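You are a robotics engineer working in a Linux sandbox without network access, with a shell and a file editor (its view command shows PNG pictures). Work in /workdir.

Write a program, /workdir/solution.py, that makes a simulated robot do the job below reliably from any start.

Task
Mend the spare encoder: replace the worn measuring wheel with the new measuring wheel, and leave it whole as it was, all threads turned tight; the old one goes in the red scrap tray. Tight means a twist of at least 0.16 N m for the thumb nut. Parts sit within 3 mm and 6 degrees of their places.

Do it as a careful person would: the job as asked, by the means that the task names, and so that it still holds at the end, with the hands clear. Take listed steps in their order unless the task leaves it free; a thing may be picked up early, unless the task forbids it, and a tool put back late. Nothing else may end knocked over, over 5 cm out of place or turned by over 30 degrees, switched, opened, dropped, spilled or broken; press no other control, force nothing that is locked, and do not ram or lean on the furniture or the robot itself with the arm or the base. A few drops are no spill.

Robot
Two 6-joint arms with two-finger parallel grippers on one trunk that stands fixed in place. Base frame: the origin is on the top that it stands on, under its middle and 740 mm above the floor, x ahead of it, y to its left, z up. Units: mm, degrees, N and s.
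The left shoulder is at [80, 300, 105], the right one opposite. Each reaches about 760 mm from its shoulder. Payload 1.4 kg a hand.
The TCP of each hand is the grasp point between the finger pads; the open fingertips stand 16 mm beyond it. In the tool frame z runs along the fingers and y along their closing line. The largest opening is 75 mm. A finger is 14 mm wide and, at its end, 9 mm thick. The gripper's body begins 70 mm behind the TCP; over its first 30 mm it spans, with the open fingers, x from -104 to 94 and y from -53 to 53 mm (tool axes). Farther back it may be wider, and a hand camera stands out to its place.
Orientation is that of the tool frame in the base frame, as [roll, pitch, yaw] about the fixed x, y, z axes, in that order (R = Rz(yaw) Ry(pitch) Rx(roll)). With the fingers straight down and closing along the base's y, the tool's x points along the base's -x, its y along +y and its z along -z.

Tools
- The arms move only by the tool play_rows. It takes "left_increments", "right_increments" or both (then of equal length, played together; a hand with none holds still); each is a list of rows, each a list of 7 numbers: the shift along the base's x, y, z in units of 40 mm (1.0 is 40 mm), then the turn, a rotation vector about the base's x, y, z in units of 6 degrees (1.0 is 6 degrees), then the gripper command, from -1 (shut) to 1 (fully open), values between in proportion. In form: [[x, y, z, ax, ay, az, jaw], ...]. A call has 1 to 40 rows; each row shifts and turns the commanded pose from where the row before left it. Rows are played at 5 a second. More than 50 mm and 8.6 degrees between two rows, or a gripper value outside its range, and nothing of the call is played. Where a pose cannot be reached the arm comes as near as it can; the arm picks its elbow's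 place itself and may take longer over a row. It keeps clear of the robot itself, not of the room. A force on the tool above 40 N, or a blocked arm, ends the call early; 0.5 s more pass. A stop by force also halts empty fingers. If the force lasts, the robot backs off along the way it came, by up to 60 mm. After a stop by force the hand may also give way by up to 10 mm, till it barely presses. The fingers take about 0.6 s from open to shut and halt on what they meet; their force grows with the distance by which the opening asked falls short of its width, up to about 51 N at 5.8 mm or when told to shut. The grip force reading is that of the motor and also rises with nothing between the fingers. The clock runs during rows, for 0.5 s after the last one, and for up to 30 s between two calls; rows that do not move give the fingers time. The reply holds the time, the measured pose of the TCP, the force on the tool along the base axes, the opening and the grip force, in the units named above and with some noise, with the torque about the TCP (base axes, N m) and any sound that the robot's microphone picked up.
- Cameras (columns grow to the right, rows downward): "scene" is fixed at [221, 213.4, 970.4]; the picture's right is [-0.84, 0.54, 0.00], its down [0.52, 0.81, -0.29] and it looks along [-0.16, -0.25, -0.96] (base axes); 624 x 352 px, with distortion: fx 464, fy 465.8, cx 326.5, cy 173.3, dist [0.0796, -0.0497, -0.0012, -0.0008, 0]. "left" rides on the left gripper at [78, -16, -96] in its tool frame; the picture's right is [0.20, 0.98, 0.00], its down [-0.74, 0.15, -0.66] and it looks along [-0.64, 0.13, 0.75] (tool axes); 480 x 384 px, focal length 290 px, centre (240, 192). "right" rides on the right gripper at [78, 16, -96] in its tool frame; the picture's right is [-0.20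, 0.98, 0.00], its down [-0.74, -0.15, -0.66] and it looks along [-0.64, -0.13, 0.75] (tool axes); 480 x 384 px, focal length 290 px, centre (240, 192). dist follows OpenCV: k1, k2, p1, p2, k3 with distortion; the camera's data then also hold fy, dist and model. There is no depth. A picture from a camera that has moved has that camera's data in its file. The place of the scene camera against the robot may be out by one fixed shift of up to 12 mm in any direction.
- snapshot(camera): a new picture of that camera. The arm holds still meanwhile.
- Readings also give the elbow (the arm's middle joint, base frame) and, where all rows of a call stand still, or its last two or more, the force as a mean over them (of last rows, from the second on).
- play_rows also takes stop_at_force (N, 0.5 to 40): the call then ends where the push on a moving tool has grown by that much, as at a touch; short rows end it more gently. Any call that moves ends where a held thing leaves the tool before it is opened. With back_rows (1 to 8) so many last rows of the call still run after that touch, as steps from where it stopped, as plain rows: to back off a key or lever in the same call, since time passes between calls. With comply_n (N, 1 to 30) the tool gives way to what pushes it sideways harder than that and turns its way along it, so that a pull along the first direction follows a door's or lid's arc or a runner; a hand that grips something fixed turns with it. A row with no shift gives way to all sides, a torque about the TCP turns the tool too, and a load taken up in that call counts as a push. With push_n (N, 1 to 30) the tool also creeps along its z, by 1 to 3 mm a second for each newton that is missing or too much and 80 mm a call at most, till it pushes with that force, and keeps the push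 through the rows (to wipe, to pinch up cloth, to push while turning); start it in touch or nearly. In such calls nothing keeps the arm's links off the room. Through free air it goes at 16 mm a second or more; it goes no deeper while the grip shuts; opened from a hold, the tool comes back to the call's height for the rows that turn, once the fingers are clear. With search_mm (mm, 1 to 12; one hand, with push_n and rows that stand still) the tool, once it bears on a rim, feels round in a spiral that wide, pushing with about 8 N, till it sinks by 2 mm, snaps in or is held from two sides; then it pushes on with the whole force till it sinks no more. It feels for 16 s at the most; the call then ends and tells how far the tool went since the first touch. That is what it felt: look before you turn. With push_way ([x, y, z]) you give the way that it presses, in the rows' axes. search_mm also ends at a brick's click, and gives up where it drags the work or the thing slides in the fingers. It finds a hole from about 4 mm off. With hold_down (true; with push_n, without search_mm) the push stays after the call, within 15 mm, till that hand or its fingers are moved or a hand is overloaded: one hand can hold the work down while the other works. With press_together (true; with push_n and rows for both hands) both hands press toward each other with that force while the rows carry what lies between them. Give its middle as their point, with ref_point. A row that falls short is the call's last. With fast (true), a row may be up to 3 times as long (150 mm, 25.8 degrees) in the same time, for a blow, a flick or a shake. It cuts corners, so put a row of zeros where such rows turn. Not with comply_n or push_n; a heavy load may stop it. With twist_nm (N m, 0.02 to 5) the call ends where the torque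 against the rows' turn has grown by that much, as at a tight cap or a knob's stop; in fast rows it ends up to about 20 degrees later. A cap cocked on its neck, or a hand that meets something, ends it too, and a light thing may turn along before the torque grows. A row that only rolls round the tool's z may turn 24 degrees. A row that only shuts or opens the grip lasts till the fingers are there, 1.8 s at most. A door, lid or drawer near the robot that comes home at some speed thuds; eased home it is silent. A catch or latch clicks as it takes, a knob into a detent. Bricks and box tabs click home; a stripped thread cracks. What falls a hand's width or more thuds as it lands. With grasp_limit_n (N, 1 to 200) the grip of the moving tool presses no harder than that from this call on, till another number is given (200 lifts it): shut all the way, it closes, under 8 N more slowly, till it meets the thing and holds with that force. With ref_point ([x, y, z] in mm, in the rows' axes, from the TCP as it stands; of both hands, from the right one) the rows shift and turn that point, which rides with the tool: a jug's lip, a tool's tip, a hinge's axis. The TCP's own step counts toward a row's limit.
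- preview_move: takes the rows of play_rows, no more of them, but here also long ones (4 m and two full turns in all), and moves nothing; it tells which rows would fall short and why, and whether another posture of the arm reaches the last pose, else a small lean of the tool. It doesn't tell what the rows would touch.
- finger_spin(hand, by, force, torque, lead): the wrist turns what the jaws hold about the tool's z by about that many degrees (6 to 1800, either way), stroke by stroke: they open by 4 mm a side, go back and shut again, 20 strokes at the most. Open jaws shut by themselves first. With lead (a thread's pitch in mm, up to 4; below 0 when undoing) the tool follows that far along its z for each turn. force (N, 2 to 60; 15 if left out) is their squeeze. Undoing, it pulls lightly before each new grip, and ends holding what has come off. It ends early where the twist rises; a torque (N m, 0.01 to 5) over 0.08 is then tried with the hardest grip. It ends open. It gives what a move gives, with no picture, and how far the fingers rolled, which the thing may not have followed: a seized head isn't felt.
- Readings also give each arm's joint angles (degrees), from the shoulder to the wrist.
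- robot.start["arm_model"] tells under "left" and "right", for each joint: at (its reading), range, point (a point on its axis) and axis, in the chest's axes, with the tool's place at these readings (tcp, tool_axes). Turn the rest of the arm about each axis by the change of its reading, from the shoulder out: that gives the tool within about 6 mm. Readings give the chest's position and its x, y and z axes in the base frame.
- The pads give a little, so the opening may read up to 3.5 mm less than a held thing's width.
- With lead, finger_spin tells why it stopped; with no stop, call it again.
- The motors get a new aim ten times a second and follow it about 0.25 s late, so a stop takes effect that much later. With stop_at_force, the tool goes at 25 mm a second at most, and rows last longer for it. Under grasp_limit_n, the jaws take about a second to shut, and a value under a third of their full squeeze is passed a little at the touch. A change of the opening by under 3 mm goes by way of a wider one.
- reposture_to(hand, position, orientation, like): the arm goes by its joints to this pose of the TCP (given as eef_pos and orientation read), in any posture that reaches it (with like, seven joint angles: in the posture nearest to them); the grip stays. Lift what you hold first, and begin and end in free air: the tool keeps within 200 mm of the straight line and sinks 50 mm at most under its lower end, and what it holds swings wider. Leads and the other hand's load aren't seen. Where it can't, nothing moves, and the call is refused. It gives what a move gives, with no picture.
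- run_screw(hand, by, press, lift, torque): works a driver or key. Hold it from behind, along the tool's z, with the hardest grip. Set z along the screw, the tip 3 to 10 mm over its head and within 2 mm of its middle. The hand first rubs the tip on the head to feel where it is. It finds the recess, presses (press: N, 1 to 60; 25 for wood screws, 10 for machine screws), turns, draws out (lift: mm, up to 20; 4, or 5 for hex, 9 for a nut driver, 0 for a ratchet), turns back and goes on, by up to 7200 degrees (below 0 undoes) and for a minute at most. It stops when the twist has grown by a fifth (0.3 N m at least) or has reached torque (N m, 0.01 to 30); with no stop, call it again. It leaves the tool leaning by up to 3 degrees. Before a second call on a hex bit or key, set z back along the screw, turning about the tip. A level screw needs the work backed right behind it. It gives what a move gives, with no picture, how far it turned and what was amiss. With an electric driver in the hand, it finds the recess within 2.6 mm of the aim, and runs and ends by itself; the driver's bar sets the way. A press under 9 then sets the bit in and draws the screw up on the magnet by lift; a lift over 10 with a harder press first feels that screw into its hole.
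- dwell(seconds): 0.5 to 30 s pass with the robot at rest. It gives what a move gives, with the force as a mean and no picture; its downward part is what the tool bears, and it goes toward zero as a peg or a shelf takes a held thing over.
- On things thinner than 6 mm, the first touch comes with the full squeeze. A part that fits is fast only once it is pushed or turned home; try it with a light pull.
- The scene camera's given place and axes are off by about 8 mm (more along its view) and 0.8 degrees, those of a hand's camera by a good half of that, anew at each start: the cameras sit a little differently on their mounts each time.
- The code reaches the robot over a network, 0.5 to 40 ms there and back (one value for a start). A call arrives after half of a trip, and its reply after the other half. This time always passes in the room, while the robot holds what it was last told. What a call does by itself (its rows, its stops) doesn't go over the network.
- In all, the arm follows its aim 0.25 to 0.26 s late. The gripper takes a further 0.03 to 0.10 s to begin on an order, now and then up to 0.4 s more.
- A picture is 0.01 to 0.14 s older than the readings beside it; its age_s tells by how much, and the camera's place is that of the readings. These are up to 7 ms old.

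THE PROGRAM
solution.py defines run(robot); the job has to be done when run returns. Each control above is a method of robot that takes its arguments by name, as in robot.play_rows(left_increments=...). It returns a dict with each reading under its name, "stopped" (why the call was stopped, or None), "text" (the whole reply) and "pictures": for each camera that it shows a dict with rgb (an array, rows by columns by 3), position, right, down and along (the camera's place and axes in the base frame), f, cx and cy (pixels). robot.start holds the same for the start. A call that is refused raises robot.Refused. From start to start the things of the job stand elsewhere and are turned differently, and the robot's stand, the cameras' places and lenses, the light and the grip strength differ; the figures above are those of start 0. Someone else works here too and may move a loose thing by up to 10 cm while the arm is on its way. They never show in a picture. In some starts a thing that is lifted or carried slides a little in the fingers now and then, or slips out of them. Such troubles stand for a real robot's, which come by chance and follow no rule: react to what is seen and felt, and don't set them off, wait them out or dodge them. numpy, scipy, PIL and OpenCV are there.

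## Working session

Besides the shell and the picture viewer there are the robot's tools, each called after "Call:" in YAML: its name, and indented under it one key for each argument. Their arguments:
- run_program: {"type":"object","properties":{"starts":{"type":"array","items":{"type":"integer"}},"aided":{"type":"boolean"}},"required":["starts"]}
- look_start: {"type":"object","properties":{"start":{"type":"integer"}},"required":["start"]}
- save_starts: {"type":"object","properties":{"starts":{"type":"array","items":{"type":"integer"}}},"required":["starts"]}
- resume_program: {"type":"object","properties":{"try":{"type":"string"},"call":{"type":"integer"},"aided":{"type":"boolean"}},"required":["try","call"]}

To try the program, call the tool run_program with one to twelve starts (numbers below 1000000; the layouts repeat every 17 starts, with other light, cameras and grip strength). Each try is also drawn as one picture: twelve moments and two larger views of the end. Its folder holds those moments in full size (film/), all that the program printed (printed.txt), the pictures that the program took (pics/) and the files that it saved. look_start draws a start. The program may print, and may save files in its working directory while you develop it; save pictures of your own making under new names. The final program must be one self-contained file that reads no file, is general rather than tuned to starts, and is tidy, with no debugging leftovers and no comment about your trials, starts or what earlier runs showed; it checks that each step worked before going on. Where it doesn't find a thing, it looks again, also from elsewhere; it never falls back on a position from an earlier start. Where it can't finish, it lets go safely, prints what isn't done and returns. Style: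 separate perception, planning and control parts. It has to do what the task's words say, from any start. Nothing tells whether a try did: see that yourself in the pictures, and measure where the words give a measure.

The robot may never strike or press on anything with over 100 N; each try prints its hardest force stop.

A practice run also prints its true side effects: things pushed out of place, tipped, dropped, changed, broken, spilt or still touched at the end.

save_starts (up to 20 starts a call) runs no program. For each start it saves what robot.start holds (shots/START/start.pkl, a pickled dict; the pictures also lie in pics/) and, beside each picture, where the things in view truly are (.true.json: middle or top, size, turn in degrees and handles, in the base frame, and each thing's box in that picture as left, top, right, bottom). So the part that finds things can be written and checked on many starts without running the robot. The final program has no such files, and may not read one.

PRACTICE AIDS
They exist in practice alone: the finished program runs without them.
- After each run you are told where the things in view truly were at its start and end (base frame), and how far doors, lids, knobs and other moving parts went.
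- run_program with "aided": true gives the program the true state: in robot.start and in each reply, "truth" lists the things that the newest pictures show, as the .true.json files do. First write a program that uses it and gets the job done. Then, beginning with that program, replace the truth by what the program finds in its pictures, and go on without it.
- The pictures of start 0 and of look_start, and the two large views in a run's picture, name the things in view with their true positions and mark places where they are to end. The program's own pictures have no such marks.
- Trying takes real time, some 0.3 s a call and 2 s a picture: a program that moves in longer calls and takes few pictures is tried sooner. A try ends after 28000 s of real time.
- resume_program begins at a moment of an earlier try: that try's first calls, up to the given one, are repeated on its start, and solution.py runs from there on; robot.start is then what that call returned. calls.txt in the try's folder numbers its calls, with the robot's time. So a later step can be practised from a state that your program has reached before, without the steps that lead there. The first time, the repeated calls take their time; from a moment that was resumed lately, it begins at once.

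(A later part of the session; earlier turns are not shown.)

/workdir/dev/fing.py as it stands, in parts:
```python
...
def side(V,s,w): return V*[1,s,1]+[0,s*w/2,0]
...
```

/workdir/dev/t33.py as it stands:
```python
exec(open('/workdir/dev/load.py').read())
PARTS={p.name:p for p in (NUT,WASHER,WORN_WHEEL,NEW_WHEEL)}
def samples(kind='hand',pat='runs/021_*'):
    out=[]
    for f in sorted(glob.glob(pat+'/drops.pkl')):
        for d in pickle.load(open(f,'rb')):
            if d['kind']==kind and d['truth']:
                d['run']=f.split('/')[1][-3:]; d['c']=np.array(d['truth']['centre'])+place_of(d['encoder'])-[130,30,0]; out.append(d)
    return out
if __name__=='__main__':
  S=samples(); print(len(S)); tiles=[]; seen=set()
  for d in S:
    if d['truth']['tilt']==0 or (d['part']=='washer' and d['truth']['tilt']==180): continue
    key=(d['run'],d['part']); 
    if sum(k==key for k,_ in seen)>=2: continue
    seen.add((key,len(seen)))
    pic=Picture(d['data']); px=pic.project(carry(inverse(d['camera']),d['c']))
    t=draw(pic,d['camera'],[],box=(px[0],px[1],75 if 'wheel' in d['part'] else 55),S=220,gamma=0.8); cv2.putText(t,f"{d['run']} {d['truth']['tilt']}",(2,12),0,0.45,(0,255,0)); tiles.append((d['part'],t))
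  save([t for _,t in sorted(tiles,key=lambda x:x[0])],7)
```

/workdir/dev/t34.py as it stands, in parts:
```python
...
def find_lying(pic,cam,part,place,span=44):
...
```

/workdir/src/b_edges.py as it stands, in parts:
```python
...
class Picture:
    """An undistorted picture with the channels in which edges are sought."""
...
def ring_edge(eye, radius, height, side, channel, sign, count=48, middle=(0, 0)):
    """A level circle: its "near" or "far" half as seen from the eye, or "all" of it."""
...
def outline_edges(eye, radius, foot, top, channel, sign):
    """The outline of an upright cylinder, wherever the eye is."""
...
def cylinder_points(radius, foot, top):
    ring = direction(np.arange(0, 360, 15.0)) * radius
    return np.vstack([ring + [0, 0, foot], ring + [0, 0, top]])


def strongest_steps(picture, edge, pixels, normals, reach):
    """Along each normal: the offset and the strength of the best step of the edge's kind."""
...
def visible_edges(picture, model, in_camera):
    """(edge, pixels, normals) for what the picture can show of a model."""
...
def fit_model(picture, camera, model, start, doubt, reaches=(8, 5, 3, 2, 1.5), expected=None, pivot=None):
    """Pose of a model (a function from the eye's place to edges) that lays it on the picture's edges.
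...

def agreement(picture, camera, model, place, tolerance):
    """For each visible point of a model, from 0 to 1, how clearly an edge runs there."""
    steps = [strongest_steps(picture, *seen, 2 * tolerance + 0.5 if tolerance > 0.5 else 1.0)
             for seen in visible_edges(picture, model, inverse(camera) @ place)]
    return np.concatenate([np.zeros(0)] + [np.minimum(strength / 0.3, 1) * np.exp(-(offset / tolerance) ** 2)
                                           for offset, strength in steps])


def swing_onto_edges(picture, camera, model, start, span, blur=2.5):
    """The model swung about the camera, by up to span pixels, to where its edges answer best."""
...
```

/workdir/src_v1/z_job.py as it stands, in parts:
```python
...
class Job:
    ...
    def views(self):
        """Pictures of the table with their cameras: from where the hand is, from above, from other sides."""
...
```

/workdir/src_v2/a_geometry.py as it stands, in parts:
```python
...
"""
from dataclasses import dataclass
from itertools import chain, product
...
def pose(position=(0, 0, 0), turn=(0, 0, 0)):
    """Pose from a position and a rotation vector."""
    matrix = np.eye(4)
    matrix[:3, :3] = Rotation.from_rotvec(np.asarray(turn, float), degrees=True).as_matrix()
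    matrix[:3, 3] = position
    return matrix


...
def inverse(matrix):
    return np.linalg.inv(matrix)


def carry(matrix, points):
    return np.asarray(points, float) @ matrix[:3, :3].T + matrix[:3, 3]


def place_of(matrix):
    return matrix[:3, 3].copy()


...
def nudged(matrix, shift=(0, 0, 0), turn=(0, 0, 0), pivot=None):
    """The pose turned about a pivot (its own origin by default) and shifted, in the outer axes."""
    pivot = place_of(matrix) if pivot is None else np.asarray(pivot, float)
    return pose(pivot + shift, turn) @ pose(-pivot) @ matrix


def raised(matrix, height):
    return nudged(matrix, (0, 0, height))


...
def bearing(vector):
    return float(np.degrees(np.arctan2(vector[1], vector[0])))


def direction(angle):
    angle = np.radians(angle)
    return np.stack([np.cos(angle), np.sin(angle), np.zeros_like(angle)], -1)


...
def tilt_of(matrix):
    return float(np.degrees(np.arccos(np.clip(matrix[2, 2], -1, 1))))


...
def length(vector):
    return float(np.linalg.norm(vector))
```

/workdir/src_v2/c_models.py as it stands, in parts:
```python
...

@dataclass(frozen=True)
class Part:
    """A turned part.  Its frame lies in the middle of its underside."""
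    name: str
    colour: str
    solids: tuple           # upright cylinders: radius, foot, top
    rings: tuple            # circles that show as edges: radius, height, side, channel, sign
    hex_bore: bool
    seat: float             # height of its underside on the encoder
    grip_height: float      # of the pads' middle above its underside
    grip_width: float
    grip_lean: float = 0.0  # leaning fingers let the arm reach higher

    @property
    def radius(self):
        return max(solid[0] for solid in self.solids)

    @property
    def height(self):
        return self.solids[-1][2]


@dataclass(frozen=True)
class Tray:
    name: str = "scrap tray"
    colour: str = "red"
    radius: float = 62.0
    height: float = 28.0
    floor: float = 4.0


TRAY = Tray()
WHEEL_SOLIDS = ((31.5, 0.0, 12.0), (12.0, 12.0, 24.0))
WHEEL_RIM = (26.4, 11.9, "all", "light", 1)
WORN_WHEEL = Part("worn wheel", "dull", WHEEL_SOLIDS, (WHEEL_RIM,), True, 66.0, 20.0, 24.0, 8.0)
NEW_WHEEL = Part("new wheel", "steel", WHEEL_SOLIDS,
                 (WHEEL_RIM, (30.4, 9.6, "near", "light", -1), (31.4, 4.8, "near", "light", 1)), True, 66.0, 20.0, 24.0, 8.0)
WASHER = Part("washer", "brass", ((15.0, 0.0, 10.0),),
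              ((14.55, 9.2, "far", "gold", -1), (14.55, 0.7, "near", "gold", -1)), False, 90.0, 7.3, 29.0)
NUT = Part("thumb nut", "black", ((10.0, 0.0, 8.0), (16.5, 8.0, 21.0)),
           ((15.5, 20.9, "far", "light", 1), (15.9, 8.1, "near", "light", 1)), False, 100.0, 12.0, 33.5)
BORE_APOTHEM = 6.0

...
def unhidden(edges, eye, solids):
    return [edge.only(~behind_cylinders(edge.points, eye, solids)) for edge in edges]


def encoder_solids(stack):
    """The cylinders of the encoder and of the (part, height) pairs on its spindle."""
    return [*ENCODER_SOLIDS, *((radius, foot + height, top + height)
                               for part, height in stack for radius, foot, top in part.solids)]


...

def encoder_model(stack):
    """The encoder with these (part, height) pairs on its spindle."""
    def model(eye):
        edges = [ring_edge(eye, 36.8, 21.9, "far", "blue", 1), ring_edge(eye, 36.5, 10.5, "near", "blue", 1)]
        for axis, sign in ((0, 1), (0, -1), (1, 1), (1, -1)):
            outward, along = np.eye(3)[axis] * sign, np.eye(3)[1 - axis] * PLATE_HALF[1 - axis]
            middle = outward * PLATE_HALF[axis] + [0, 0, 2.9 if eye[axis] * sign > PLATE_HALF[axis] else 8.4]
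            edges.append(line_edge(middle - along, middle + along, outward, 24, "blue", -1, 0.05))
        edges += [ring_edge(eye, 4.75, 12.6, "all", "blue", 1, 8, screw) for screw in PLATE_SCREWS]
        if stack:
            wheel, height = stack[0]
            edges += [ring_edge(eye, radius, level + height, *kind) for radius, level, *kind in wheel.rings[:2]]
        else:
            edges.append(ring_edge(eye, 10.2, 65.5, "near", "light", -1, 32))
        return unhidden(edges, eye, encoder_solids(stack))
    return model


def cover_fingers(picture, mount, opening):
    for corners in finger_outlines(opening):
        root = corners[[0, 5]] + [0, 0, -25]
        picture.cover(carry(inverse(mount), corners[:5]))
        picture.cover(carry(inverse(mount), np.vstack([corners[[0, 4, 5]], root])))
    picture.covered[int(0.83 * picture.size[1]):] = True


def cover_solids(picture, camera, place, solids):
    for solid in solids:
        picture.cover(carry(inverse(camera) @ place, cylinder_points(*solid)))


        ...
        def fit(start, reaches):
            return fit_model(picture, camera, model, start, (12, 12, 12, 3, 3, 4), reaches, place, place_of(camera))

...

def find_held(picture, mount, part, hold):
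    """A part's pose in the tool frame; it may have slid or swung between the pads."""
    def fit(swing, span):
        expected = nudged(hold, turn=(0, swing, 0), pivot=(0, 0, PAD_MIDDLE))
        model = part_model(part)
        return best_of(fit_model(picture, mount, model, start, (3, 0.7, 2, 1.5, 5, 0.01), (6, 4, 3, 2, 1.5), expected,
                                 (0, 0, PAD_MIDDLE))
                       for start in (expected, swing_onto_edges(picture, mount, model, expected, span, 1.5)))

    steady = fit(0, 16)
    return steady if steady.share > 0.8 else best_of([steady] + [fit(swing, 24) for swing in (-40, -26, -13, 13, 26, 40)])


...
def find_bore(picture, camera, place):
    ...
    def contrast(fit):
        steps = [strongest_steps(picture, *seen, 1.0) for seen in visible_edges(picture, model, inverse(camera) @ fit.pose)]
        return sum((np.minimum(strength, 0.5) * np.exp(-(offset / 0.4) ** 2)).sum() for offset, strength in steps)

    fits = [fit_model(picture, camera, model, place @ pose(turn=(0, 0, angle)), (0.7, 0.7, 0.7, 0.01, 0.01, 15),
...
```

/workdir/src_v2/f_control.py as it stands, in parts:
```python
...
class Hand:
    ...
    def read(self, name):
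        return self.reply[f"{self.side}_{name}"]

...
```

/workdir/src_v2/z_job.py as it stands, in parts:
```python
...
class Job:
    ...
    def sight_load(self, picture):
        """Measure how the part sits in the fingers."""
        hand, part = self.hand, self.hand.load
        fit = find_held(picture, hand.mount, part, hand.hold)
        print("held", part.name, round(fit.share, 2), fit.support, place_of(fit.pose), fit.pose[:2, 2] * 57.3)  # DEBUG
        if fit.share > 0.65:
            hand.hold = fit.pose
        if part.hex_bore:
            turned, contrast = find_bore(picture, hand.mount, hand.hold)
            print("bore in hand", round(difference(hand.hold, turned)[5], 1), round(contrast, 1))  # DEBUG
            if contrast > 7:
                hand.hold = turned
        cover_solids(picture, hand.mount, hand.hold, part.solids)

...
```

View /workdir/dev/v.png

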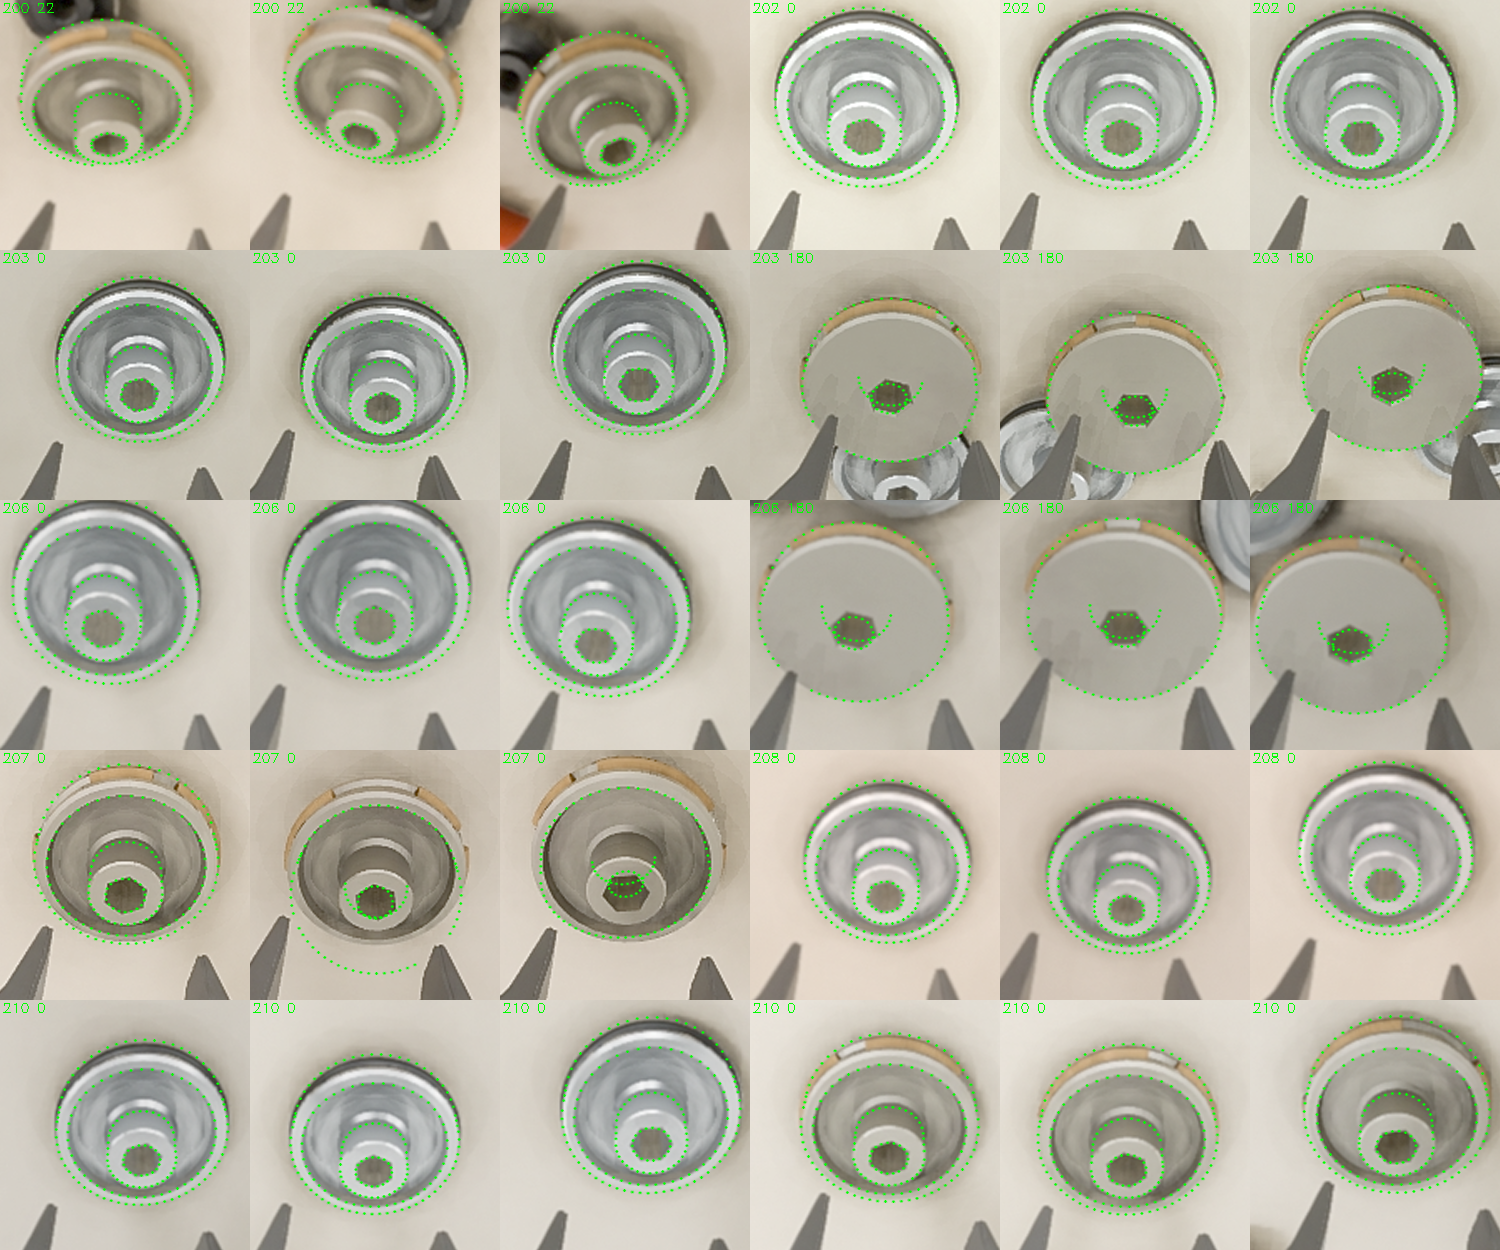

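```bash
cd /workdir && grep -h "^## hover" runs/01[89]*/trace.txt | awk '{print $NF}' | sort -n | head -12 | tr '\n' ' '; python3 - <<'EOF'
def sub(p,a,b,n=1):
    s=open(p).read(); assert s.count(a)>=1,(p,a); open(p,'w').write(s.replace(a,b))
s=open('src/c_models.py').read()
a=s.index('@dataclass(frozen=True)\nclass Part'); b=s.index('BORE_APOTHEM = 6.0')
s=s[:a]+'''@dataclass(frozen=True)
class Part:
    """A turned part.  Its frame lies in the middle of its underside."""
    name: str
    colour: str
    solids: tuple           # upright cylinders: radius, foot, top
    rings: tuple            # circles that show sharply from above: radius, height, side, channel, sign
    outline: tuple          # cylinders whose outlines show from any side: radius, foot, top, channel, sign
    hollows: tuple          # dark circles on its ends: radius, height, channel
    tilts: tuple            # at which it can rest on a flat top
    seat: float             # height of its underside on the encoder
    grip_height: float      # of the pads' middle above its underside
    grip_width: float
    grip_lean: float = 0.0  # leaning fingers let the arm reach higher
    hex_bore: bool = False
    either_way_up: bool = False

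    @property
    def radius(self):
        return max(solid[0] for solid in self.solids)

    @property
    def height(self):
        return self.solids[-1][2]

    def middle(self, place):
        return carry(place, (0, 0, self.height / 2))

    def lowest(self, place):
        return min(carry(place, cylinder_points(*solid))[:, 2].min() for solid in self.solids)

    def set_on(self, place, attitude):
        """The pose, turned like this one, in which the part rests on a place."""
        attitude = nudged(attitude, place - self.middle(attitude))
        return raised(attitude, place[2] - self.lowest(attitude))


@dataclass(frozen=True)
class Tray:
    name: str = "scrap tray"
    colour: str = "red"
    radius: float = 62.0
    height: float = 28.0
    floor: float = 4.0


TRAY = Tray()
NEW_WHEEL = Part("new wheel", "steel", solids=((31.5, 0.0, 12.0), (12.0, 12.0, 24.0)),
                 rings=((26.4, 11.9, "all", "light", 1), (30.4, 9.6, "near", "light", -1), (31.4, 4.8, "near", "light", 1)),
                 outline=((29.8, 0.2, 11.8, "light", 0), (11.8, 13.2, 23.7, "light", 0)),
                 hollows=((26.4, 11.9, "light"), (6.3, 24.0, "light"), (6.3, 0.0, "light")), tilts=(0, 90, 180),
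                 seat=66.0, grip_height=20.0, grip_width=24.0, grip_lean=8.0, hex_bore=True)
WORN_WHEEL = replace(NEW_WHEEL, name="worn wheel", colour="dull", rings=NEW_WHEEL.rings[:1], either_way_up=True)
WASHER = Part("washer", "brass", solids=((15.0, 0.0, 10.0),),
              rings=((14.55, 9.2, "far", "gold", -1), (14.55, 0.7, "near", "gold", -1)),
              outline=((14.1, 0.3, 9.7, "gold", -1),), hollows=((4.3, 0.0, "light"), (4.3, 10.0, "light")),
              tilts=(0, 90), seat=90.0, grip_height=7.3, grip_width=29.0, either_way_up=True)
NUT = Part("thumb nut", "black", solids=((10.0, 0.0, 8.0), (16.5, 8.0, 21.0)),
           rings=((15.5, 20.9, "far", "light", 1), (15.9, 8.1, "near", "light", 1)),
           outline=((8.8, 0.2, 6.0, "shade", 1), (15.7, 8.3, 20.8, "shade", 1)), hollows=((4.0, 0.0, "shade"),),
           tilts=(0, 39, 90, 180), seat=100.0, grip_height=12.0, grip_width=33.5)
'''+s[b:]
open('src/c_models.py','w').write(s)
sub('src/a_geometry.py','from dataclasses import dataclass','from dataclasses import dataclass, replace')
sub('src/c_models.py','''def encoder_model(stack):''','''def outline_model(part):
    """A part as it shows from any side."""
    def model(eye):
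        edges = [edge for cylinder in part.outline for edge in outline_edges(eye, *cylinder)]
        edges += [ring_edge(eye, radius, height, "all", channel, 1, int(1.5 * radius) + 10)
                  for radius, height, channel in part.hollows
                  if (eye[2] - height) * (1 if height else -1) > 0.25 * length(eye)]
        return unhidden(edges, eye, part.solids)
    return model


def encoder_model(stack):''')
sub('src/c_models.py','''def find_held(''','''def find_lying(views, part, place):
    """Pose of a part that lies any way up near a place, or None; the (picture, camera) views are taken in turn."""
    model = outline_model(part)

    def fitted(picture, camera, start, span, turn_doubt):
        eye, middle = place_of(camera), part.middle(start)
        sight = part.middle(swing_onto_edges(picture, camera, model, start, span, 2.0)) - eye
        seen_at = eye + sight * (middle[2] - eye[2]) / sight[2]
        start = nudged(start, seen_at - middle)
        found = fit_model(picture, camera, model, start, (12, 12, 9, *[turn_doubt] * 3), (8, 5, 3, 2), start, seen_at).pose
        return (agreement(picture, camera, model, found, 1.2) - 0.3).sum(), found

    def oddness(found):
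        """Parts mostly lie on the flat, in one of their resting attitudes."""
        unsteady = min(abs(tilt_of(found) - tilt) for tilt in part.tilts)
        return np.interp(unsteady, (6, 14), (0, 4)) + np.interp(part.lowest(found) - place[2], (-20, -8, 6, 30), (8, 0, 0, 4))

    turns = [(0, 0, 0), (0, 180, 0)] + [tilt * direction(angle) for tilt in (35, 65, 90, 120, 150)
                                        for angle in np.arange(0.0, 360, 30 if tilt == 90 else 45)]
    guesses = [(0.0, part.set_on(place, pose(turn=turn))) for turn in turns]
    for count, view in enumerate(views):
        fits = [(score, *fitted(*view, found, *((24, 4) if count else (44, 15)))) for score, found in guesses]
        guesses = sorted(((before + score - oddness(found), found) for before, score, found in fits),
                         key=lambda guess: -guess[0])[:12]
        print("lying", part.name, [(round(s), round(tilt_of(f)), round(bearing(f[:3, 2]))) for s, f in guesses[:7]], part.middle(guesses[0][1]))  # DEBUG
        if guesses[0][0] < 7 * (count + 1):
            return None
    return guesses[0][1]


def find_held(''')
sub('src/c_models.py','''        steps = [strongest_steps(picture, *seen, 1.0) for seen in visible_edges(picture, model, inverse(camera) @ fit.pose)]
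        return sum((np.minimum(strength, 0.5) * np.exp(-(offset / 0.4) ** 2)).sum() for offset, strength in steps)
''','''        return agreement(picture, camera, model, fit.pose, 0.4, 0.5).sum()
''')
sub('src/b_edges.py','''def agreement(picture, camera, model, place, tolerance):''','''def agreement(picture, camera, model, place, tolerance, full_step):''')
sub('src/b_edges.py','''2 * tolerance + 0.5 if tolerance > 0.5 else 1.0)''','''2.5 * tolerance)''')
sub('src/b_edges.py','''np.minimum(strength / 0.3, 1)''','''np.minimum(strength / full_step, 1)''')
sub('src/c_models.py','found, 1.2) - 0.3)','found, 1.2, 0.3) - 0.3)')
sub('src/z_job.py','if contrast > 7:','if contrast > 14:')
EOF
cat > dev/t35.py <<'EOF'
__name__='x'; exec(open('/workdir/dev/t33.py').read())
import time,itertools
S=samples(); rng=np.random.default_rng(0)
for (run,name),g in itertools.groupby(S,key=lambda d:(d['run'],d['part'])):
    if not any(a in name for a in sys.argv[1:]): continue
    g=list(g); part=PARTS[name]; views=[]
    for d in g[::-1][:2]:
        pic=Picture(d['data']); cover_fingers(pic,d['mount'],d['opening']); cam=d['camera']
        cover_solids(pic,cam,d['encoder'],encoder_solids([(PARTS[n],z) for n,z in d['stack']])); views.append((pic,cam))
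    if len(g)==3:
        d=g[0]; pic=Picture(d['data']); cover_fingers(pic,d['mount'],d['opening']); views[1]=(pic,d['camera'])
    print('==',run,name,d['truth']['tilt'],d['c'])
    t0=time.time(); f=find_lying(views,part,d['c']*[1,1,0]+np.r_[rng.normal(0,6,2),0])
EOF
python3 dev/t35.py nut washer > /tmp/a.txt & python3 dev/t35.py wheel > /tmp/b.txt; wait; cat /tmp/a.txt /tmp/b.txt | sed 's/lying [a-z ]*//'
```

```text
-14 -1 -1 0 1 1 2 3 3 4 4 5 == 200 thumb nut 180 [290.6  18.2  11. ]
[(30, 178, -88), (28, 178, -86), (25, 2, -81), (25, 4, -53), (25, 4, -86), (23, 4, -124), (20, 38, 96)] [285.15  14.14  11.61]
[(50, 178, -20), (48, 178, -27), (42, 4, -50), (42, 4, -51), (42, 5, -40), (41, 3, -91), (33, 36, 119)] [285.26  13.75  11.38]
== 201 thumb nut 39 [262.  92.  13.]
[(26, 42, 57), (26, 37, 56), (23, 29, 114), (23, 38, 43), (21, 37, 155), (20, 36, 92), (20, 49, 136)] [265.28  95.86  12.63]
[(53, 37, 53), (52, 37, 53), (50, 36, 51), (36, 52, 133), (33, 9, -123), (32, 9, -121), (32, 29, 122)] [266.29  95.17  11.96]
== 201 washer 180 [330. -13.   5.]
[(35, 1, 81), (35, 1, 108), (34, 1, 96), (34, 1, 30), (34, 1, 31), (34, 1, 110), (31, 179, -90)] [332.91 -10.71   5.92]
[(67, 3, 107), (67, 2, 120), (66, 3, 104), (66, 3, 106), (66, 2, 101), (66, 3, 97), (60, 178, -51)] [333.4  -11.4    4.59]
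== 202 washer 158 [176.  39.  10.]
[(11, 97, -2), (10, 16, 2), (9, 15, -1), (9, 17, -2), (9, 102, -3), (9, 155, -174), (9, 78, 178)] [175.4   37.65  11.83]
== 203 thumb nut 90 [272.  84.  17.]
[(38, 89, -12), (38, 90, -12), (19, 66, 3), (15, 60, 8), (13, 85, 164), (11, 84, 165), (10, 94, 85)] [274.68  85.97  15.61]
[(80, 93, -14), (79, 93, -14), (32, 87, 167), (27, 81, 167), (24, 66, 0), (24, 89, 87), (21, 54, 3)] [276.28  84.64  12.98]
== 203 washer 0 [303. -72.   5.]
[(36, 2, 84), (36, 3, 89), (36, 2, 80), (36, 2, 91), (36, 2, 86), (36, 3, 97), (32, 177, -113)] [304.4  -69.56   7.37]
[(70, 3, 116), (70, 2, 116), (70, 2, 116), (70, 2, 118), (70, 2, 115), (70, 2, 115), (62, 178, -64)] [303.43 -70.56   6.39]
== 204 thumb nut 180 [226.2  33.4  11. ]
[(34, 176, -89), (23, 32, 74), (22, 7, -69), (22, 6, -152), (21, 10, 80), (20, 10, -36), (16, 44, 143)] [225.82  33.29  11.23]
[(67, 177, -50), (46, 3, -175), (45, 5, -66), (44, 6, 113), (42, 6, -39), (35, 34, 70), (33, 44, 144)] [225.56  33.02  10.74]
== 204 washer 0 [220.2  55.4   5. ]
[(36, 4, 87), (36, 4, 86), (35, 3, 84), (35, 3, 103), (35, 3, 82), (34, 4, 114), (32, 177, -93)] [219.23  55.72   3.42]
[(70, 4, 117), (70, 4, 114), (70, 4, 111), (69, 4, 112), (68, 4, 123), (67, 4, 127), (62, 176, -68)] [219.22  55.83   4.05]
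== 206 thumb nut 180 [308.  75.  11.]
[(28, 176, -119), (20, 40, 89), (20, 4, -76), (19, 6, -12), (19, 7, -88), (16, 49, 149), (15, 36, 118)] [301.7   73.42  12.74]
[(56, 177, -45), (43, 2, -67), (42, 3, -77), (40, 3, -18), (37, 4, 173), (33, 43, 89), (30, 38, 160)] [301.26  73.11  12.52]
== 207 thumb nut 180 [329.  15.  11.]
[(36, 177, -98), (25, 1, 111), (25, 0, -87), (22, 3, -44), (22, 2, -155), (17, 38, 113), (17, 37, 84)] [328.99  16.07  12.02]
[(64, 175, -67), (46, 2, 68), (46, 2, 48), (42, 2, -1), (41, 1, 53), (32, 39, 119), (28, 39, 82)] [327.84  15.1   12.24]
== 208 washer 90 [356.33 210.67  14.  ]
[(33, 90, 152), (33, 90, -28), (33, 90, -28), (33, 90, 152), (21, 143, 173), (21, 37, -7), (21, 143, 172)] [362.48 213.9    5.68]
[(64, 89, 152), (64, 91, -28), (64, 89, 152), (63, 91, -28), (44, 89, 152), (26, 29, -34), (24, 151, 149)] [365.4  214.63   4.89]
== 209 thumb nut 0 [225. 107.  11.]
[(26, 3, 27), (26, 2, -3), (25, 6, 3), (23, 34, 106), (22, 35, 92), (21, 7, -170), (20, 68, 86)] [226.85 107.33   6.54]
[(51, 3, -132), (51, 2, -143), (49, 1, -16), (47, 6, -153), (44, 40, 147), (43, 35, 114), (40, 36, 91)] [228.41 108.86   7.42]
== 210 thumb nut 90 [280. -48.  17.]
[(26, 93, -6), (18, 94, -10), (13, 89, 176), (8, 39, -102), (2, 36, -179), (1, 5, -150), (1, 91, 127)] [282.36 -48.77  16.44]
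[(60, 92, -6), (51, 93, -6), (27, 85, 174), (15, 43, 32), (15, 37, 37), (14, 36, -108), (14, 80, 164)] [285.01 -50.49  13.1 ]
== 210 washer 0 [265. 257.   5.]
[(30, 3, 120), (29, 2, 162), (29, 1, 151), (28, 2, -177), (28, 2, -134), (27, 3, -101), (26, 178, -29)] [274.89 262.75   2.74]
[(58, 5, 116), (56, 3, -161), (56, 2, -161), (56, 3, -140), (55, 4, -124), (55, 4, -114), (50, 176, -58)] [275.1  262.83   3.2 ]
== 211 thumb nut 0 [201.  10.  11.]
[(21, 33, 172), (21, 6, 37), (21, 6, 118), (21, 45, -138), (19, 48, -140), (19, 6, -81), (19, 43, -127)] [204.12  12.28  14.76]
[(45, 6, 143), (44, 4, -124), (44, 2, 66), (38, 43, 103), (36, 49, 102), (36, 34, 172), (31, 42, -142)] [202.18  11.26  10.3 ]
== 211 washer 180 [142. -44.   5.]
[(29, 6, 34), (29, 4, 16), (28, 5, 102), (28, 6, 124), (27, 5, 64), (27, 7, -69), (27, 3, 174)] [140.44 -44.38  11.52]
[(62, 5, 83), (61, 4, 89), (61, 5, 100), (61, 5, 106), (60, 5, 94), (59, 3, 94), (59, 4, 108)] [139.95 -44.57   7.13]
== 200 worn wheel 22 [317.6  13.2  23. ]
[(62, 22, -20), (20, 26, -28), (13, 16, -18), (10, 154, 111), (5, 177, 149), (4, 89, -35), (4, 149, 137)] [312.29   8.81  20.47]
[(114, 23, -18), (70, 23, -18), (64, 23, -18), (8, 151, 149), (8, 152, 113), (7, 100, -33), (5, 175, 117)] [312.23   9.04  21.18]
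== 202 new wheel 0 [259. 149.  12.]
[(75, 2, -73), (17, 180, -124), (11, 165, 119), (9, 157, 88), (8, 23, -56), (6, 162, 54), (3, 152, -103)] [254.75 148.63   9.66]
[(159, 1, -64), (53, 7, -43), (30, 175, 143), (23, 166, 142), (15, 163, 104), (8, 150, -111), (4, 153, 26)] [255.92 146.68   9.96]
== 203 new wheel 0 [338. 133.  12.]
[(80, 1, -58), (16, 174, 122), (14, 164, 124), (13, 14, 111), (13, 20, 119), (8, 156, 149), (7, 152, 95)] [341.2  137.28  10.29]
[(167, 1, -56), (99, 1, -53), (44, 8, 144), (33, 13, 163), (31, 166, 153), (28, 165, 147), (25, 165, 152)] [341.52 137.15   9.76]
== 203 worn wheel 180 [291. 148.  12.]
[(23, 177, -13), (22, 177, 78), (13, 123, -63), (12, 124, -64), (11, 156, -66), (10, 167, 109), (10, 164, -16)] [296.96 150.15   6.72]
[(45, 177, 53), (44, 177, 63), (30, 176, 86), (18, 163, -16), (18, 156, -62), (17, 126, -61), (16, 154, -39)] [296.73 151.25   8.07]
== 206 new wheel 0 [323. 130.  12.]
[(75, 1, -80), (12, 18, -89), (10, 157, 85), (10, 157, 132), (8, 18, -53), (8, 166, 78), (7, 166, 68)] [314.77 126.77  13.71]
[(149, 1, -44), (58, 5, -56), (52, 7, -42), (26, 165, 148), (18, 165, 152), (17, 10, 149), (17, 172, 91)] [314.53 126.26  13.86]
== 206 worn wheel 180 [375.  96.  12.]
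[(22, 179, -148), (22, 179, -146), (21, 178, -110), (20, 179, -1), (13, 173, 31), (8, 122, -70), (7, 119, -71)] [368.58  92.27  10.75]
[(40, 178, 124), (39, 179, 133), (39, 179, 126), (37, 178, 116), (32, 178, 89), (14, 169, 145), (4, 163, 86)] [367.85  91.86  12.22]
== 207 worn wheel 0 [328.  14.  33.]
[(33, 171, 95), (23, 171, 135), (22, 169, 86), (21, 167, 128), (19, 17, 126), (16, 58, 96), (13, 119, -85)] [329.5    3.68   9.3 ]
[(55, 169, 104), (46, 170, 140), (45, 170, 136), (45, 169, 102), (34, 17, 137), (31, 2, 128), (20, 123, -79)] [340.13   6.27   3.84]
== 208 new wheel 0 [344.33 102.67  12.  ]
[(70, 2, -65), (14, 164, 116), (14, 13, 108), (9, 157, 87), (5, 169, 87), (4, 16, 178), (4, 153, -122)] [347.02 106.04   9.68]
[(145, 2, -47), (90, 1, -44), (80, 1, -53), (26, 166, 142), (17, 167, 110), (13, 168, 126), (8, 153, 75)] [348.73 105.15   9.12]
== 210 new wheel 0 [290. 179.  12.]
[(82, 1, -46), (17, 179, -146), (13, 165, 121), (9, 17, -173), (8, 159, -176), (7, 22, 118), (7, 22, 110)] [298.26 181.42   9.34]
[(164, 1, -31), (90, 1, -38), (35, 180, -39), (21, 13, 118), (20, 167, 145), (20, 13, 122), (20, 165, 174)] [298.98 181.75   9.72]
== 210 worn wheel 0 [341.  42.  12.]
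[(81, 1, -86), (19, 179, -94), (8, 14, 97), (3, 151, -107), (2, 154, 88), (2, 96, -88), (1, 93, -34)] [347.86  42.9   10.81]
[(150, 1, -30), (77, 1, -23), (38, 178, -32), (7, 162, 104), (5, 162, 154), (2, 150, -114), (1, 153, 54)] [348.32  42.78  10.23]
```

```bash
cd /workdir && ls && wc -l src/*.py && cat dev/build.sh && cat src/a_geometry.py src/b_edges.py
```

```text
__pycache__
dev
pics
runs
shots
solution.py
src
src_v1
src_v2
start0
  100 src/a_geometry.py
  225 src/b_edges.py
  269 src/c_models.py
   77 src/d_table.py
  166 src/e_planning.py
  258 src/f_control.py
  494 src/z_job.py
 1589 total
#!/bin/bash
# build.sh [final]
cd /workdir
if [ "$1" = final ]; then cat src/[a-z]_*.py | grep -v "# DEBUG" > solution.py; else cat src/[a-z]_*.py dev/tail.py > solution.py; fi
python3 -m py_compile solution.py && wc -l solution.py
"""Replace the measuring wheel of the spare encoder.

The arms' readings are only roughly true, so every close move is aimed by the hand's own camera:
models of the fingers, the encoder and the loose parts are fitted to the edges in its pictures.

Parts: geometry, perception, planning, control, the job.  Units: mm, degrees, N, N m.
"""
from dataclasses import dataclass, replace
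from itertools import chain, product

import cv2
import numpy as np
from scipy.ndimage import map_coordinates
from scipy.spatial.transform import Rotation


class Trouble(Exception):
    """A step did not work and cannot be put right."""


class Retry(Exception):
    """A step did not work, but may when begun anew."""


# =====================================================================================
# Geometry: poses are 4 x 4 matrices
# =====================================================================================

def pose(position=(0, 0, 0), turn=(0, 0, 0)):
    """Pose from a position and a rotation vector."""
    matrix = np.eye(4)
    matrix[:3, :3] = Rotation.from_rotvec(np.asarray(turn, float), degrees=True).as_matrix()
    matrix[:3, 3] = position
    return matrix


def pose_from_axes(position, x, y, z):
    matrix = pose(position)
    matrix[:3, :3] = Rotation.from_matrix(np.array([x, y, z], float).T).as_matrix()
    return matrix


def inverse(matrix):
    return np.linalg.inv(matrix)


def carry(matrix, points):
    return np.asarray(points, float) @ matrix[:3, :3].T + matrix[:3, 3]


def place_of(matrix):
    return matrix[:3, 3].copy()


def difference(start, end):
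    """Shift and rotation vector, both in the outer axes, that lead from one pose to another."""
    turn = Rotation.from_matrix(end[:3, :3] @ start[:3, :3].T).as_rotvec(degrees=True)
    return np.r_[end[:3, 3] - start[:3, 3], turn]


def nudged(matrix, shift=(0, 0, 0), turn=(0, 0, 0), pivot=None):
    """The pose turned about a pivot (its own origin by default) and shifted, in the outer axes."""
    pivot = place_of(matrix) if pivot is None else np.asarray(pivot, float)
    return pose(pivot + shift, turn) @ pose(-pivot) @ matrix


def raised(matrix, height):
    return nudged(matrix, (0, 0, height))


def tool_pose(position, heading, lean=0.0):
    """Fingers down, the camera looking towards the heading; a lean swings the tips that way."""
    return pose(position, (0, 0, heading)) @ pose(turn=(0, 180 - lean, 0))


def bearing(vector):
    return float(np.degrees(np.arctan2(vector[1], vector[0])))


def direction(angle):
    angle = np.radians(angle)
    return np.stack([np.cos(angle), np.sin(angle), np.zeros_like(angle)], -1)


def heading_of(tool):
    return wrapped(bearing(tool[:3, 1]) - 90)


def tilt_of(matrix):
    return float(np.degrees(np.arccos(np.clip(matrix[2, 2], -1, 1))))


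def wrapped(angle, period=360.0):
    return (angle + period / 2) % period - period / 2


def length(vector):
    return float(np.linalg.norm(vector))


# =====================================================================================
# Perception: pictures, and fitting a model's edges to them
# =====================================================================================

class Picture:
    """An undistorted picture with the channels in which edges are sought."""

    def __init__(self, data):
        self.focal = np.array([data["f"], data.get("fy", data["f"])], float)
        self.centre = np.array([data["cx"], data["cy"]], float) - 0.5
        self.stated_pose = pose_from_axes(data["position"], data["right"], data["down"], data["along"])
        rgb = np.ascontiguousarray(data["rgb"], np.uint8)
        if data.get("dist") is not None:
            lens = np.diag([*self.focal, 1.0])
            lens[:2, 2] = self.centre
            rgb = cv2.undistort(rgb, lens, np.asarray(data["dist"], float))
        self.rgb = rgb.astype(np.float32)
        self.size = np.array(rgb.shape[1::-1])
        grey = self.rgb.mean(2)
        red, green, blue = self.rgb.transpose(2, 0, 1)
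        self.channels = {"light": 2.5 * grey / np.percentile(grey, 75), "shade": np.log(grey + 10),
                         "blue": 2 * np.log((blue + 8) / (red + 8)), "gold": 2 * (green - blue) / (grey + 10)}
        self.covered = np.zeros(grey.shape, bool)
        self._slopes = {}

    def project(self, points):
        """Pixels of points given in the camera's frame."""
        return points[..., :2] / np.maximum(points[..., 2:], 1.0) * self.focal + self.centre

    def shows(self, pixels):
        inside = ((pixels > 3) & (pixels < self.size - 4)).all(-1)
        column, row = np.moveaxis(np.clip(pixels, 0, self.size - 1).astype(int), -1, 0)
        return inside & ~self.covered[row, column]

    def cover(self, points, margin=4):
        """Mark as hidden the convex outline of points given in the camera's frame."""
        mask = np.zeros(self.covered.shape, np.uint8)
        hull = cv2.convexHull(np.clip(self.project(points), -2000, 2000).round().astype(np.int32))
        cv2.fillConvexPoly(mask, hull, 1)
        cv2.polylines(mask, [hull], True, 1, 2 * margin)
        self.covered |= mask > 0

    def sample(self, channel, pixels):
        return map_coordinates(self.channels[channel], [pixels[..., 1], pixels[..., 0]], order=1, mode="nearest")

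    def slopes(self, channel, blur):
        """How a blurred channel rises to the right and downwards."""
        if (channel, blur) not in self._slopes:
            smooth = cv2.GaussianBlur(self.channels[channel], (0, 0), blur)
            self._slopes[channel, blur] = np.gradient(smooth)[::-1]
        return self._slopes[channel, blur]


@dataclass
class Edge:
    """Points on a model's edge.  The channel rises (sign 1), falls (-1) or just changes (0) outwards."""
    points: np.ndarray
    along: np.ndarray
    outward: np.ndarray
    channel: str
    sign: int

    def only(self, keep):
        return Edge(self.points[keep], self.along[keep], self.outward[keep], self.channel, self.sign)

    def in_picture(self, picture, in_camera):
        """The points' pixels and the edge's outward normals there."""
        pixels, ahead, outside = (picture.project(carry(in_camera, self.points + 0.1 * step))
                                  for step in (0, self.along, self.outward))
        normals = (ahead - pixels)[:, ::-1] * [1, -1]
        normals /= np.linalg.norm(normals, axis=1, keepdims=True) + 1e-12
        return pixels, normals * np.sign(((outside - pixels) * normals).sum(1, keepdims=True))


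def line_edge(start, end, outward, count, channel, sign, trim=0.1):
    start, end = np.asarray(start, float), np.asarray(end, float)
    points = start + np.linspace(trim, 1 - trim, count)[:, None] * (end - start)
    along = np.tile((end - start) / length(end - start), (count, 1))
    return Edge(points, along, np.tile(np.asarray(outward, float), (count, 1)), channel, sign)


def ring_edge(eye, radius, height, side, channel, sign, count=48, middle=(0, 0)):
    """A level circle: its "near" or "far" half as seen from the eye, or "all" of it."""
    angles = np.arange(count) * 360 / count
    outward = direction(angles)
    edge = Edge(outward * radius + [*middle, height], direction(angles + 90), outward, channel, sign)
    facing = outward[:, :2] @ (eye[:2] - middle) - radius
    return edge.only({"near": facing > 0, "far": facing <= 0, "all": np.ones(count, bool)}[side])


def outline_edges(eye, radius, foot, top, channel, sign):
    """The outline of an upright cylinder, wherever the eye is."""
    edges = []
    for height, facing in ((top, 1), (foot, -1)):
        side = "far" if (eye[2] - height) * facing > 0 else "near"
        edges.append(ring_edge(eye, radius, height, side, channel, sign, int(1.5 * radius) + 16))
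        edges[-1].outward[:, 2] = facing
    if length(eye[:2]) > radius:
        grazing = np.degrees(np.arccos(radius / length(eye[:2])))
        for outward in direction(bearing(eye) + np.array([-grazing, grazing])):
            ends = [radius * outward + [0, 0, height] for height in (foot, top)]
            edges.append(line_edge(*ends, outward, 3, channel, sign, 0.2))
    return edges


def behind_cylinders(points, eye, cylinders, margin=1.5):
    """Which points are hidden by upright cylinders (radius, foot, top) on the z axis, their own apart."""
    sight = eye - points
    closest = -(points[:, :2] * sight[:, :2]).sum(1) / (sight[:, :2] ** 2).sum(1)
    spread = np.linalg.norm(points[:, :2], axis=1)
    hidden = np.zeros(len(points), bool)
    for radius, foot, top in cylinders:
        enter, leave = np.sort([(level - points[:, 2]) / (sight[:, 2] + 1e-9) for level in (foot, top)], axis=0).clip(0)
        nearest = points[:, :2] + np.clip(closest, enter, leave)[:, None] * sight[:, :2]
        own = (spread < radius + margin) & (points[:, 2] > foot - 1) & (points[:, 2] < top + 1)
        hidden |= ~own & (leave * np.abs(sight[:, 2]) > 1) & (np.linalg.norm(nearest, axis=1) < radius + margin)
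    return hidden


def cylinder_points(radius, foot, top):
    ring = direction(np.arange(0, 360, 15.0)) * radius
    return np.vstack([ring + [0, 0, foot], ring + [0, 0, top]])


def strongest_steps(picture, edge, pixels, normals, reach):
    """Along each normal: the offset and the strength of the best step of the edge's kind."""
    offsets = np.arange(-reach - 1.5, reach + 1.51, 0.5)
    line = pixels[:, None] + offsets[:, None] * normals[:, None]
    sideways = (normals[:, ::-1] * [1, -1])[:, None]
    profile = np.mean([picture.sample(edge.channel, line + k * sideways) for k in (-1, 0, 1)], 0)
    slope = (profile[:, 4:] + profile[:, 3:-1] - profile[:, 1:-3] - profile[:, :-4]) / 2
    slope = slope * edge.sign if edge.sign else np.abs(slope)
    before, here, after, offsets = slope[:, :-2], slope[:, 1:-1], slope[:, 2:], offsets[3:-3]
    merit = here * (here >= before) * (here >= after) * np.exp(-0.5 * (offsets / reach) ** 2)
    best = np.arange(len(pixels)), merit.argmax(1)
    bend = np.minimum(before[best] - 2 * here[best] + after[best], -1e-6)
    return offsets[best[1]] + 0.25 * (before[best] - after[best]) / bend, np.where(merit[best] > 0, here[best], 0)


@dataclass
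class Fit:
    """A fitted pose, the share of the visible model points that lie on an edge, and their number."""
    pose: np.ndarray
    share: float
    support: int


def visible_edges(picture, model, in_camera):
    """(edge, pixels, normals) for what the picture can show of a model."""
    found = []
    for edge in model(place_of(inverse(in_camera))):
        pixels, normals = edge.in_picture(picture, in_camera)
        keep = picture.shows(pixels)
        if keep.any():
            found.append((edge.only(keep), pixels[keep], normals[keep]))
    return found


def fit_model(picture, camera, model, start, doubt, reaches=(8, 5, 3, 2, 1.5), expected=None, pivot=None):
    """Pose of a model (a function from the eye's place to edges) that lays it on the picture's edges.

    All poses share one frame.  The doubt says, for each shift and each turn about the pivot,
    how far the model may be from where it is expected.
    """
    expected = start if expected is None else expected
    pivot = place_of(expected) if pivot is None else pivot
    to_camera, stiffness = inverse(camera), 1 / np.asarray(doubt, float) ** 2
    state = difference(pose(pivot), start @ inverse(expected) @ pose(pivot))

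    def placed(change):
        return nudged(expected, change[:3], change[3:], pivot)

    misses, shown = np.zeros(0), 0
    for reach in reaches:
        matches, shown = [np.zeros((0, 7))], 0
        for edge, pixels, normals in visible_edges(picture, model, to_camera @ placed(state)):
            offsets, strengths = strongest_steps(picture, edge, pixels, normals, reach)
            matches.append(np.c_[edge.points, pixels + normals * offsets[:, None], normals][strengths > 0.08])
            shown += len(pixels)
        points, targets, normals = np.split(np.vstack(matches), [3, 5], axis=1)

        def gaps(change):
            return ((picture.project(carry(to_camera @ placed(change), points)) - targets) * normals).sum(1)

        misses = gaps(state)
        slopes = np.stack([(gaps(state + 0.01 * step) - misses) / 0.01 for step in np.eye(6)], 1)
        scale, step = reach / 4, np.zeros(6)
        for _ in range(6):
            weights = 1 / (scale ** 2 + (misses + slopes @ step) ** 2) / 2
            normal_matrix = slopes.T @ (slopes * weights[:, None]) + np.diag(stiffness)
            step = -np.linalg.solve(normal_matrix, slopes.T @ (weights * misses) + stiffness * state)
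        state = state + step
        misses = gaps(state)
    support = int((np.abs(misses) < 0.7).sum())
    return Fit(placed(state), support / max(shown, 1), support)


def agreement(picture, camera, model, place, tolerance, full_step):
    """For each visible point of a model, from 0 to 1, how clearly an edge runs there."""
    steps = [strongest_steps(picture, *seen, 2.5 * tolerance)
             for seen in visible_edges(picture, model, inverse(camera) @ place)]
    return np.concatenate([np.zeros(0)] + [np.minimum(strength / full_step, 1) * np.exp(-(offset / tolerance) ** 2)
                                           for offset, strength in steps])


def swing_onto_edges(picture, camera, model, start, span, blur=2.5):
    """The model swung about the camera, by up to span pixels, to where its edges answer best."""
    shifts = np.stack(np.meshgrid(*[np.arange(-span, span + 1, 2)] * 2), -1).reshape(-1, 1, 2)
    score = -2e-4 * (shifts[:, 0] ** 2).sum(1) / span
    seen = visible_edges(picture, model, inverse(camera) @ start)
    if not seen:
        return start
    for edge, pixels, normals in seen:
        column, row = np.moveaxis(np.clip(pixels + shifts, 0, picture.size - 1).round().astype(int), -1, 0)
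        right, down = picture.slopes(edge.channel, blur)
        slope = right[row, column] * normals[:, 0] + down[row, column] * normals[:, 1]
        slope = slope * edge.sign if edge.sign else np.abs(slope) / 2
        score = score + (np.tanh(slope / 0.08) * picture.shows(pixels + shifts)).sum(1)
    middle = np.vstack([pixels for _, pixels, _ in seen]).mean(0)
    old, new = (camera[:3, :3] @ np.r_[(pixel - picture.centre) / picture.focal, 1]
                for pixel in (middle, middle + shifts[score.argmax(), 0]))
    turn = np.degrees(np.cross(old, new) / length(old) / length(new))
    return nudged(start, turn=turn, pivot=place_of(camera))
```

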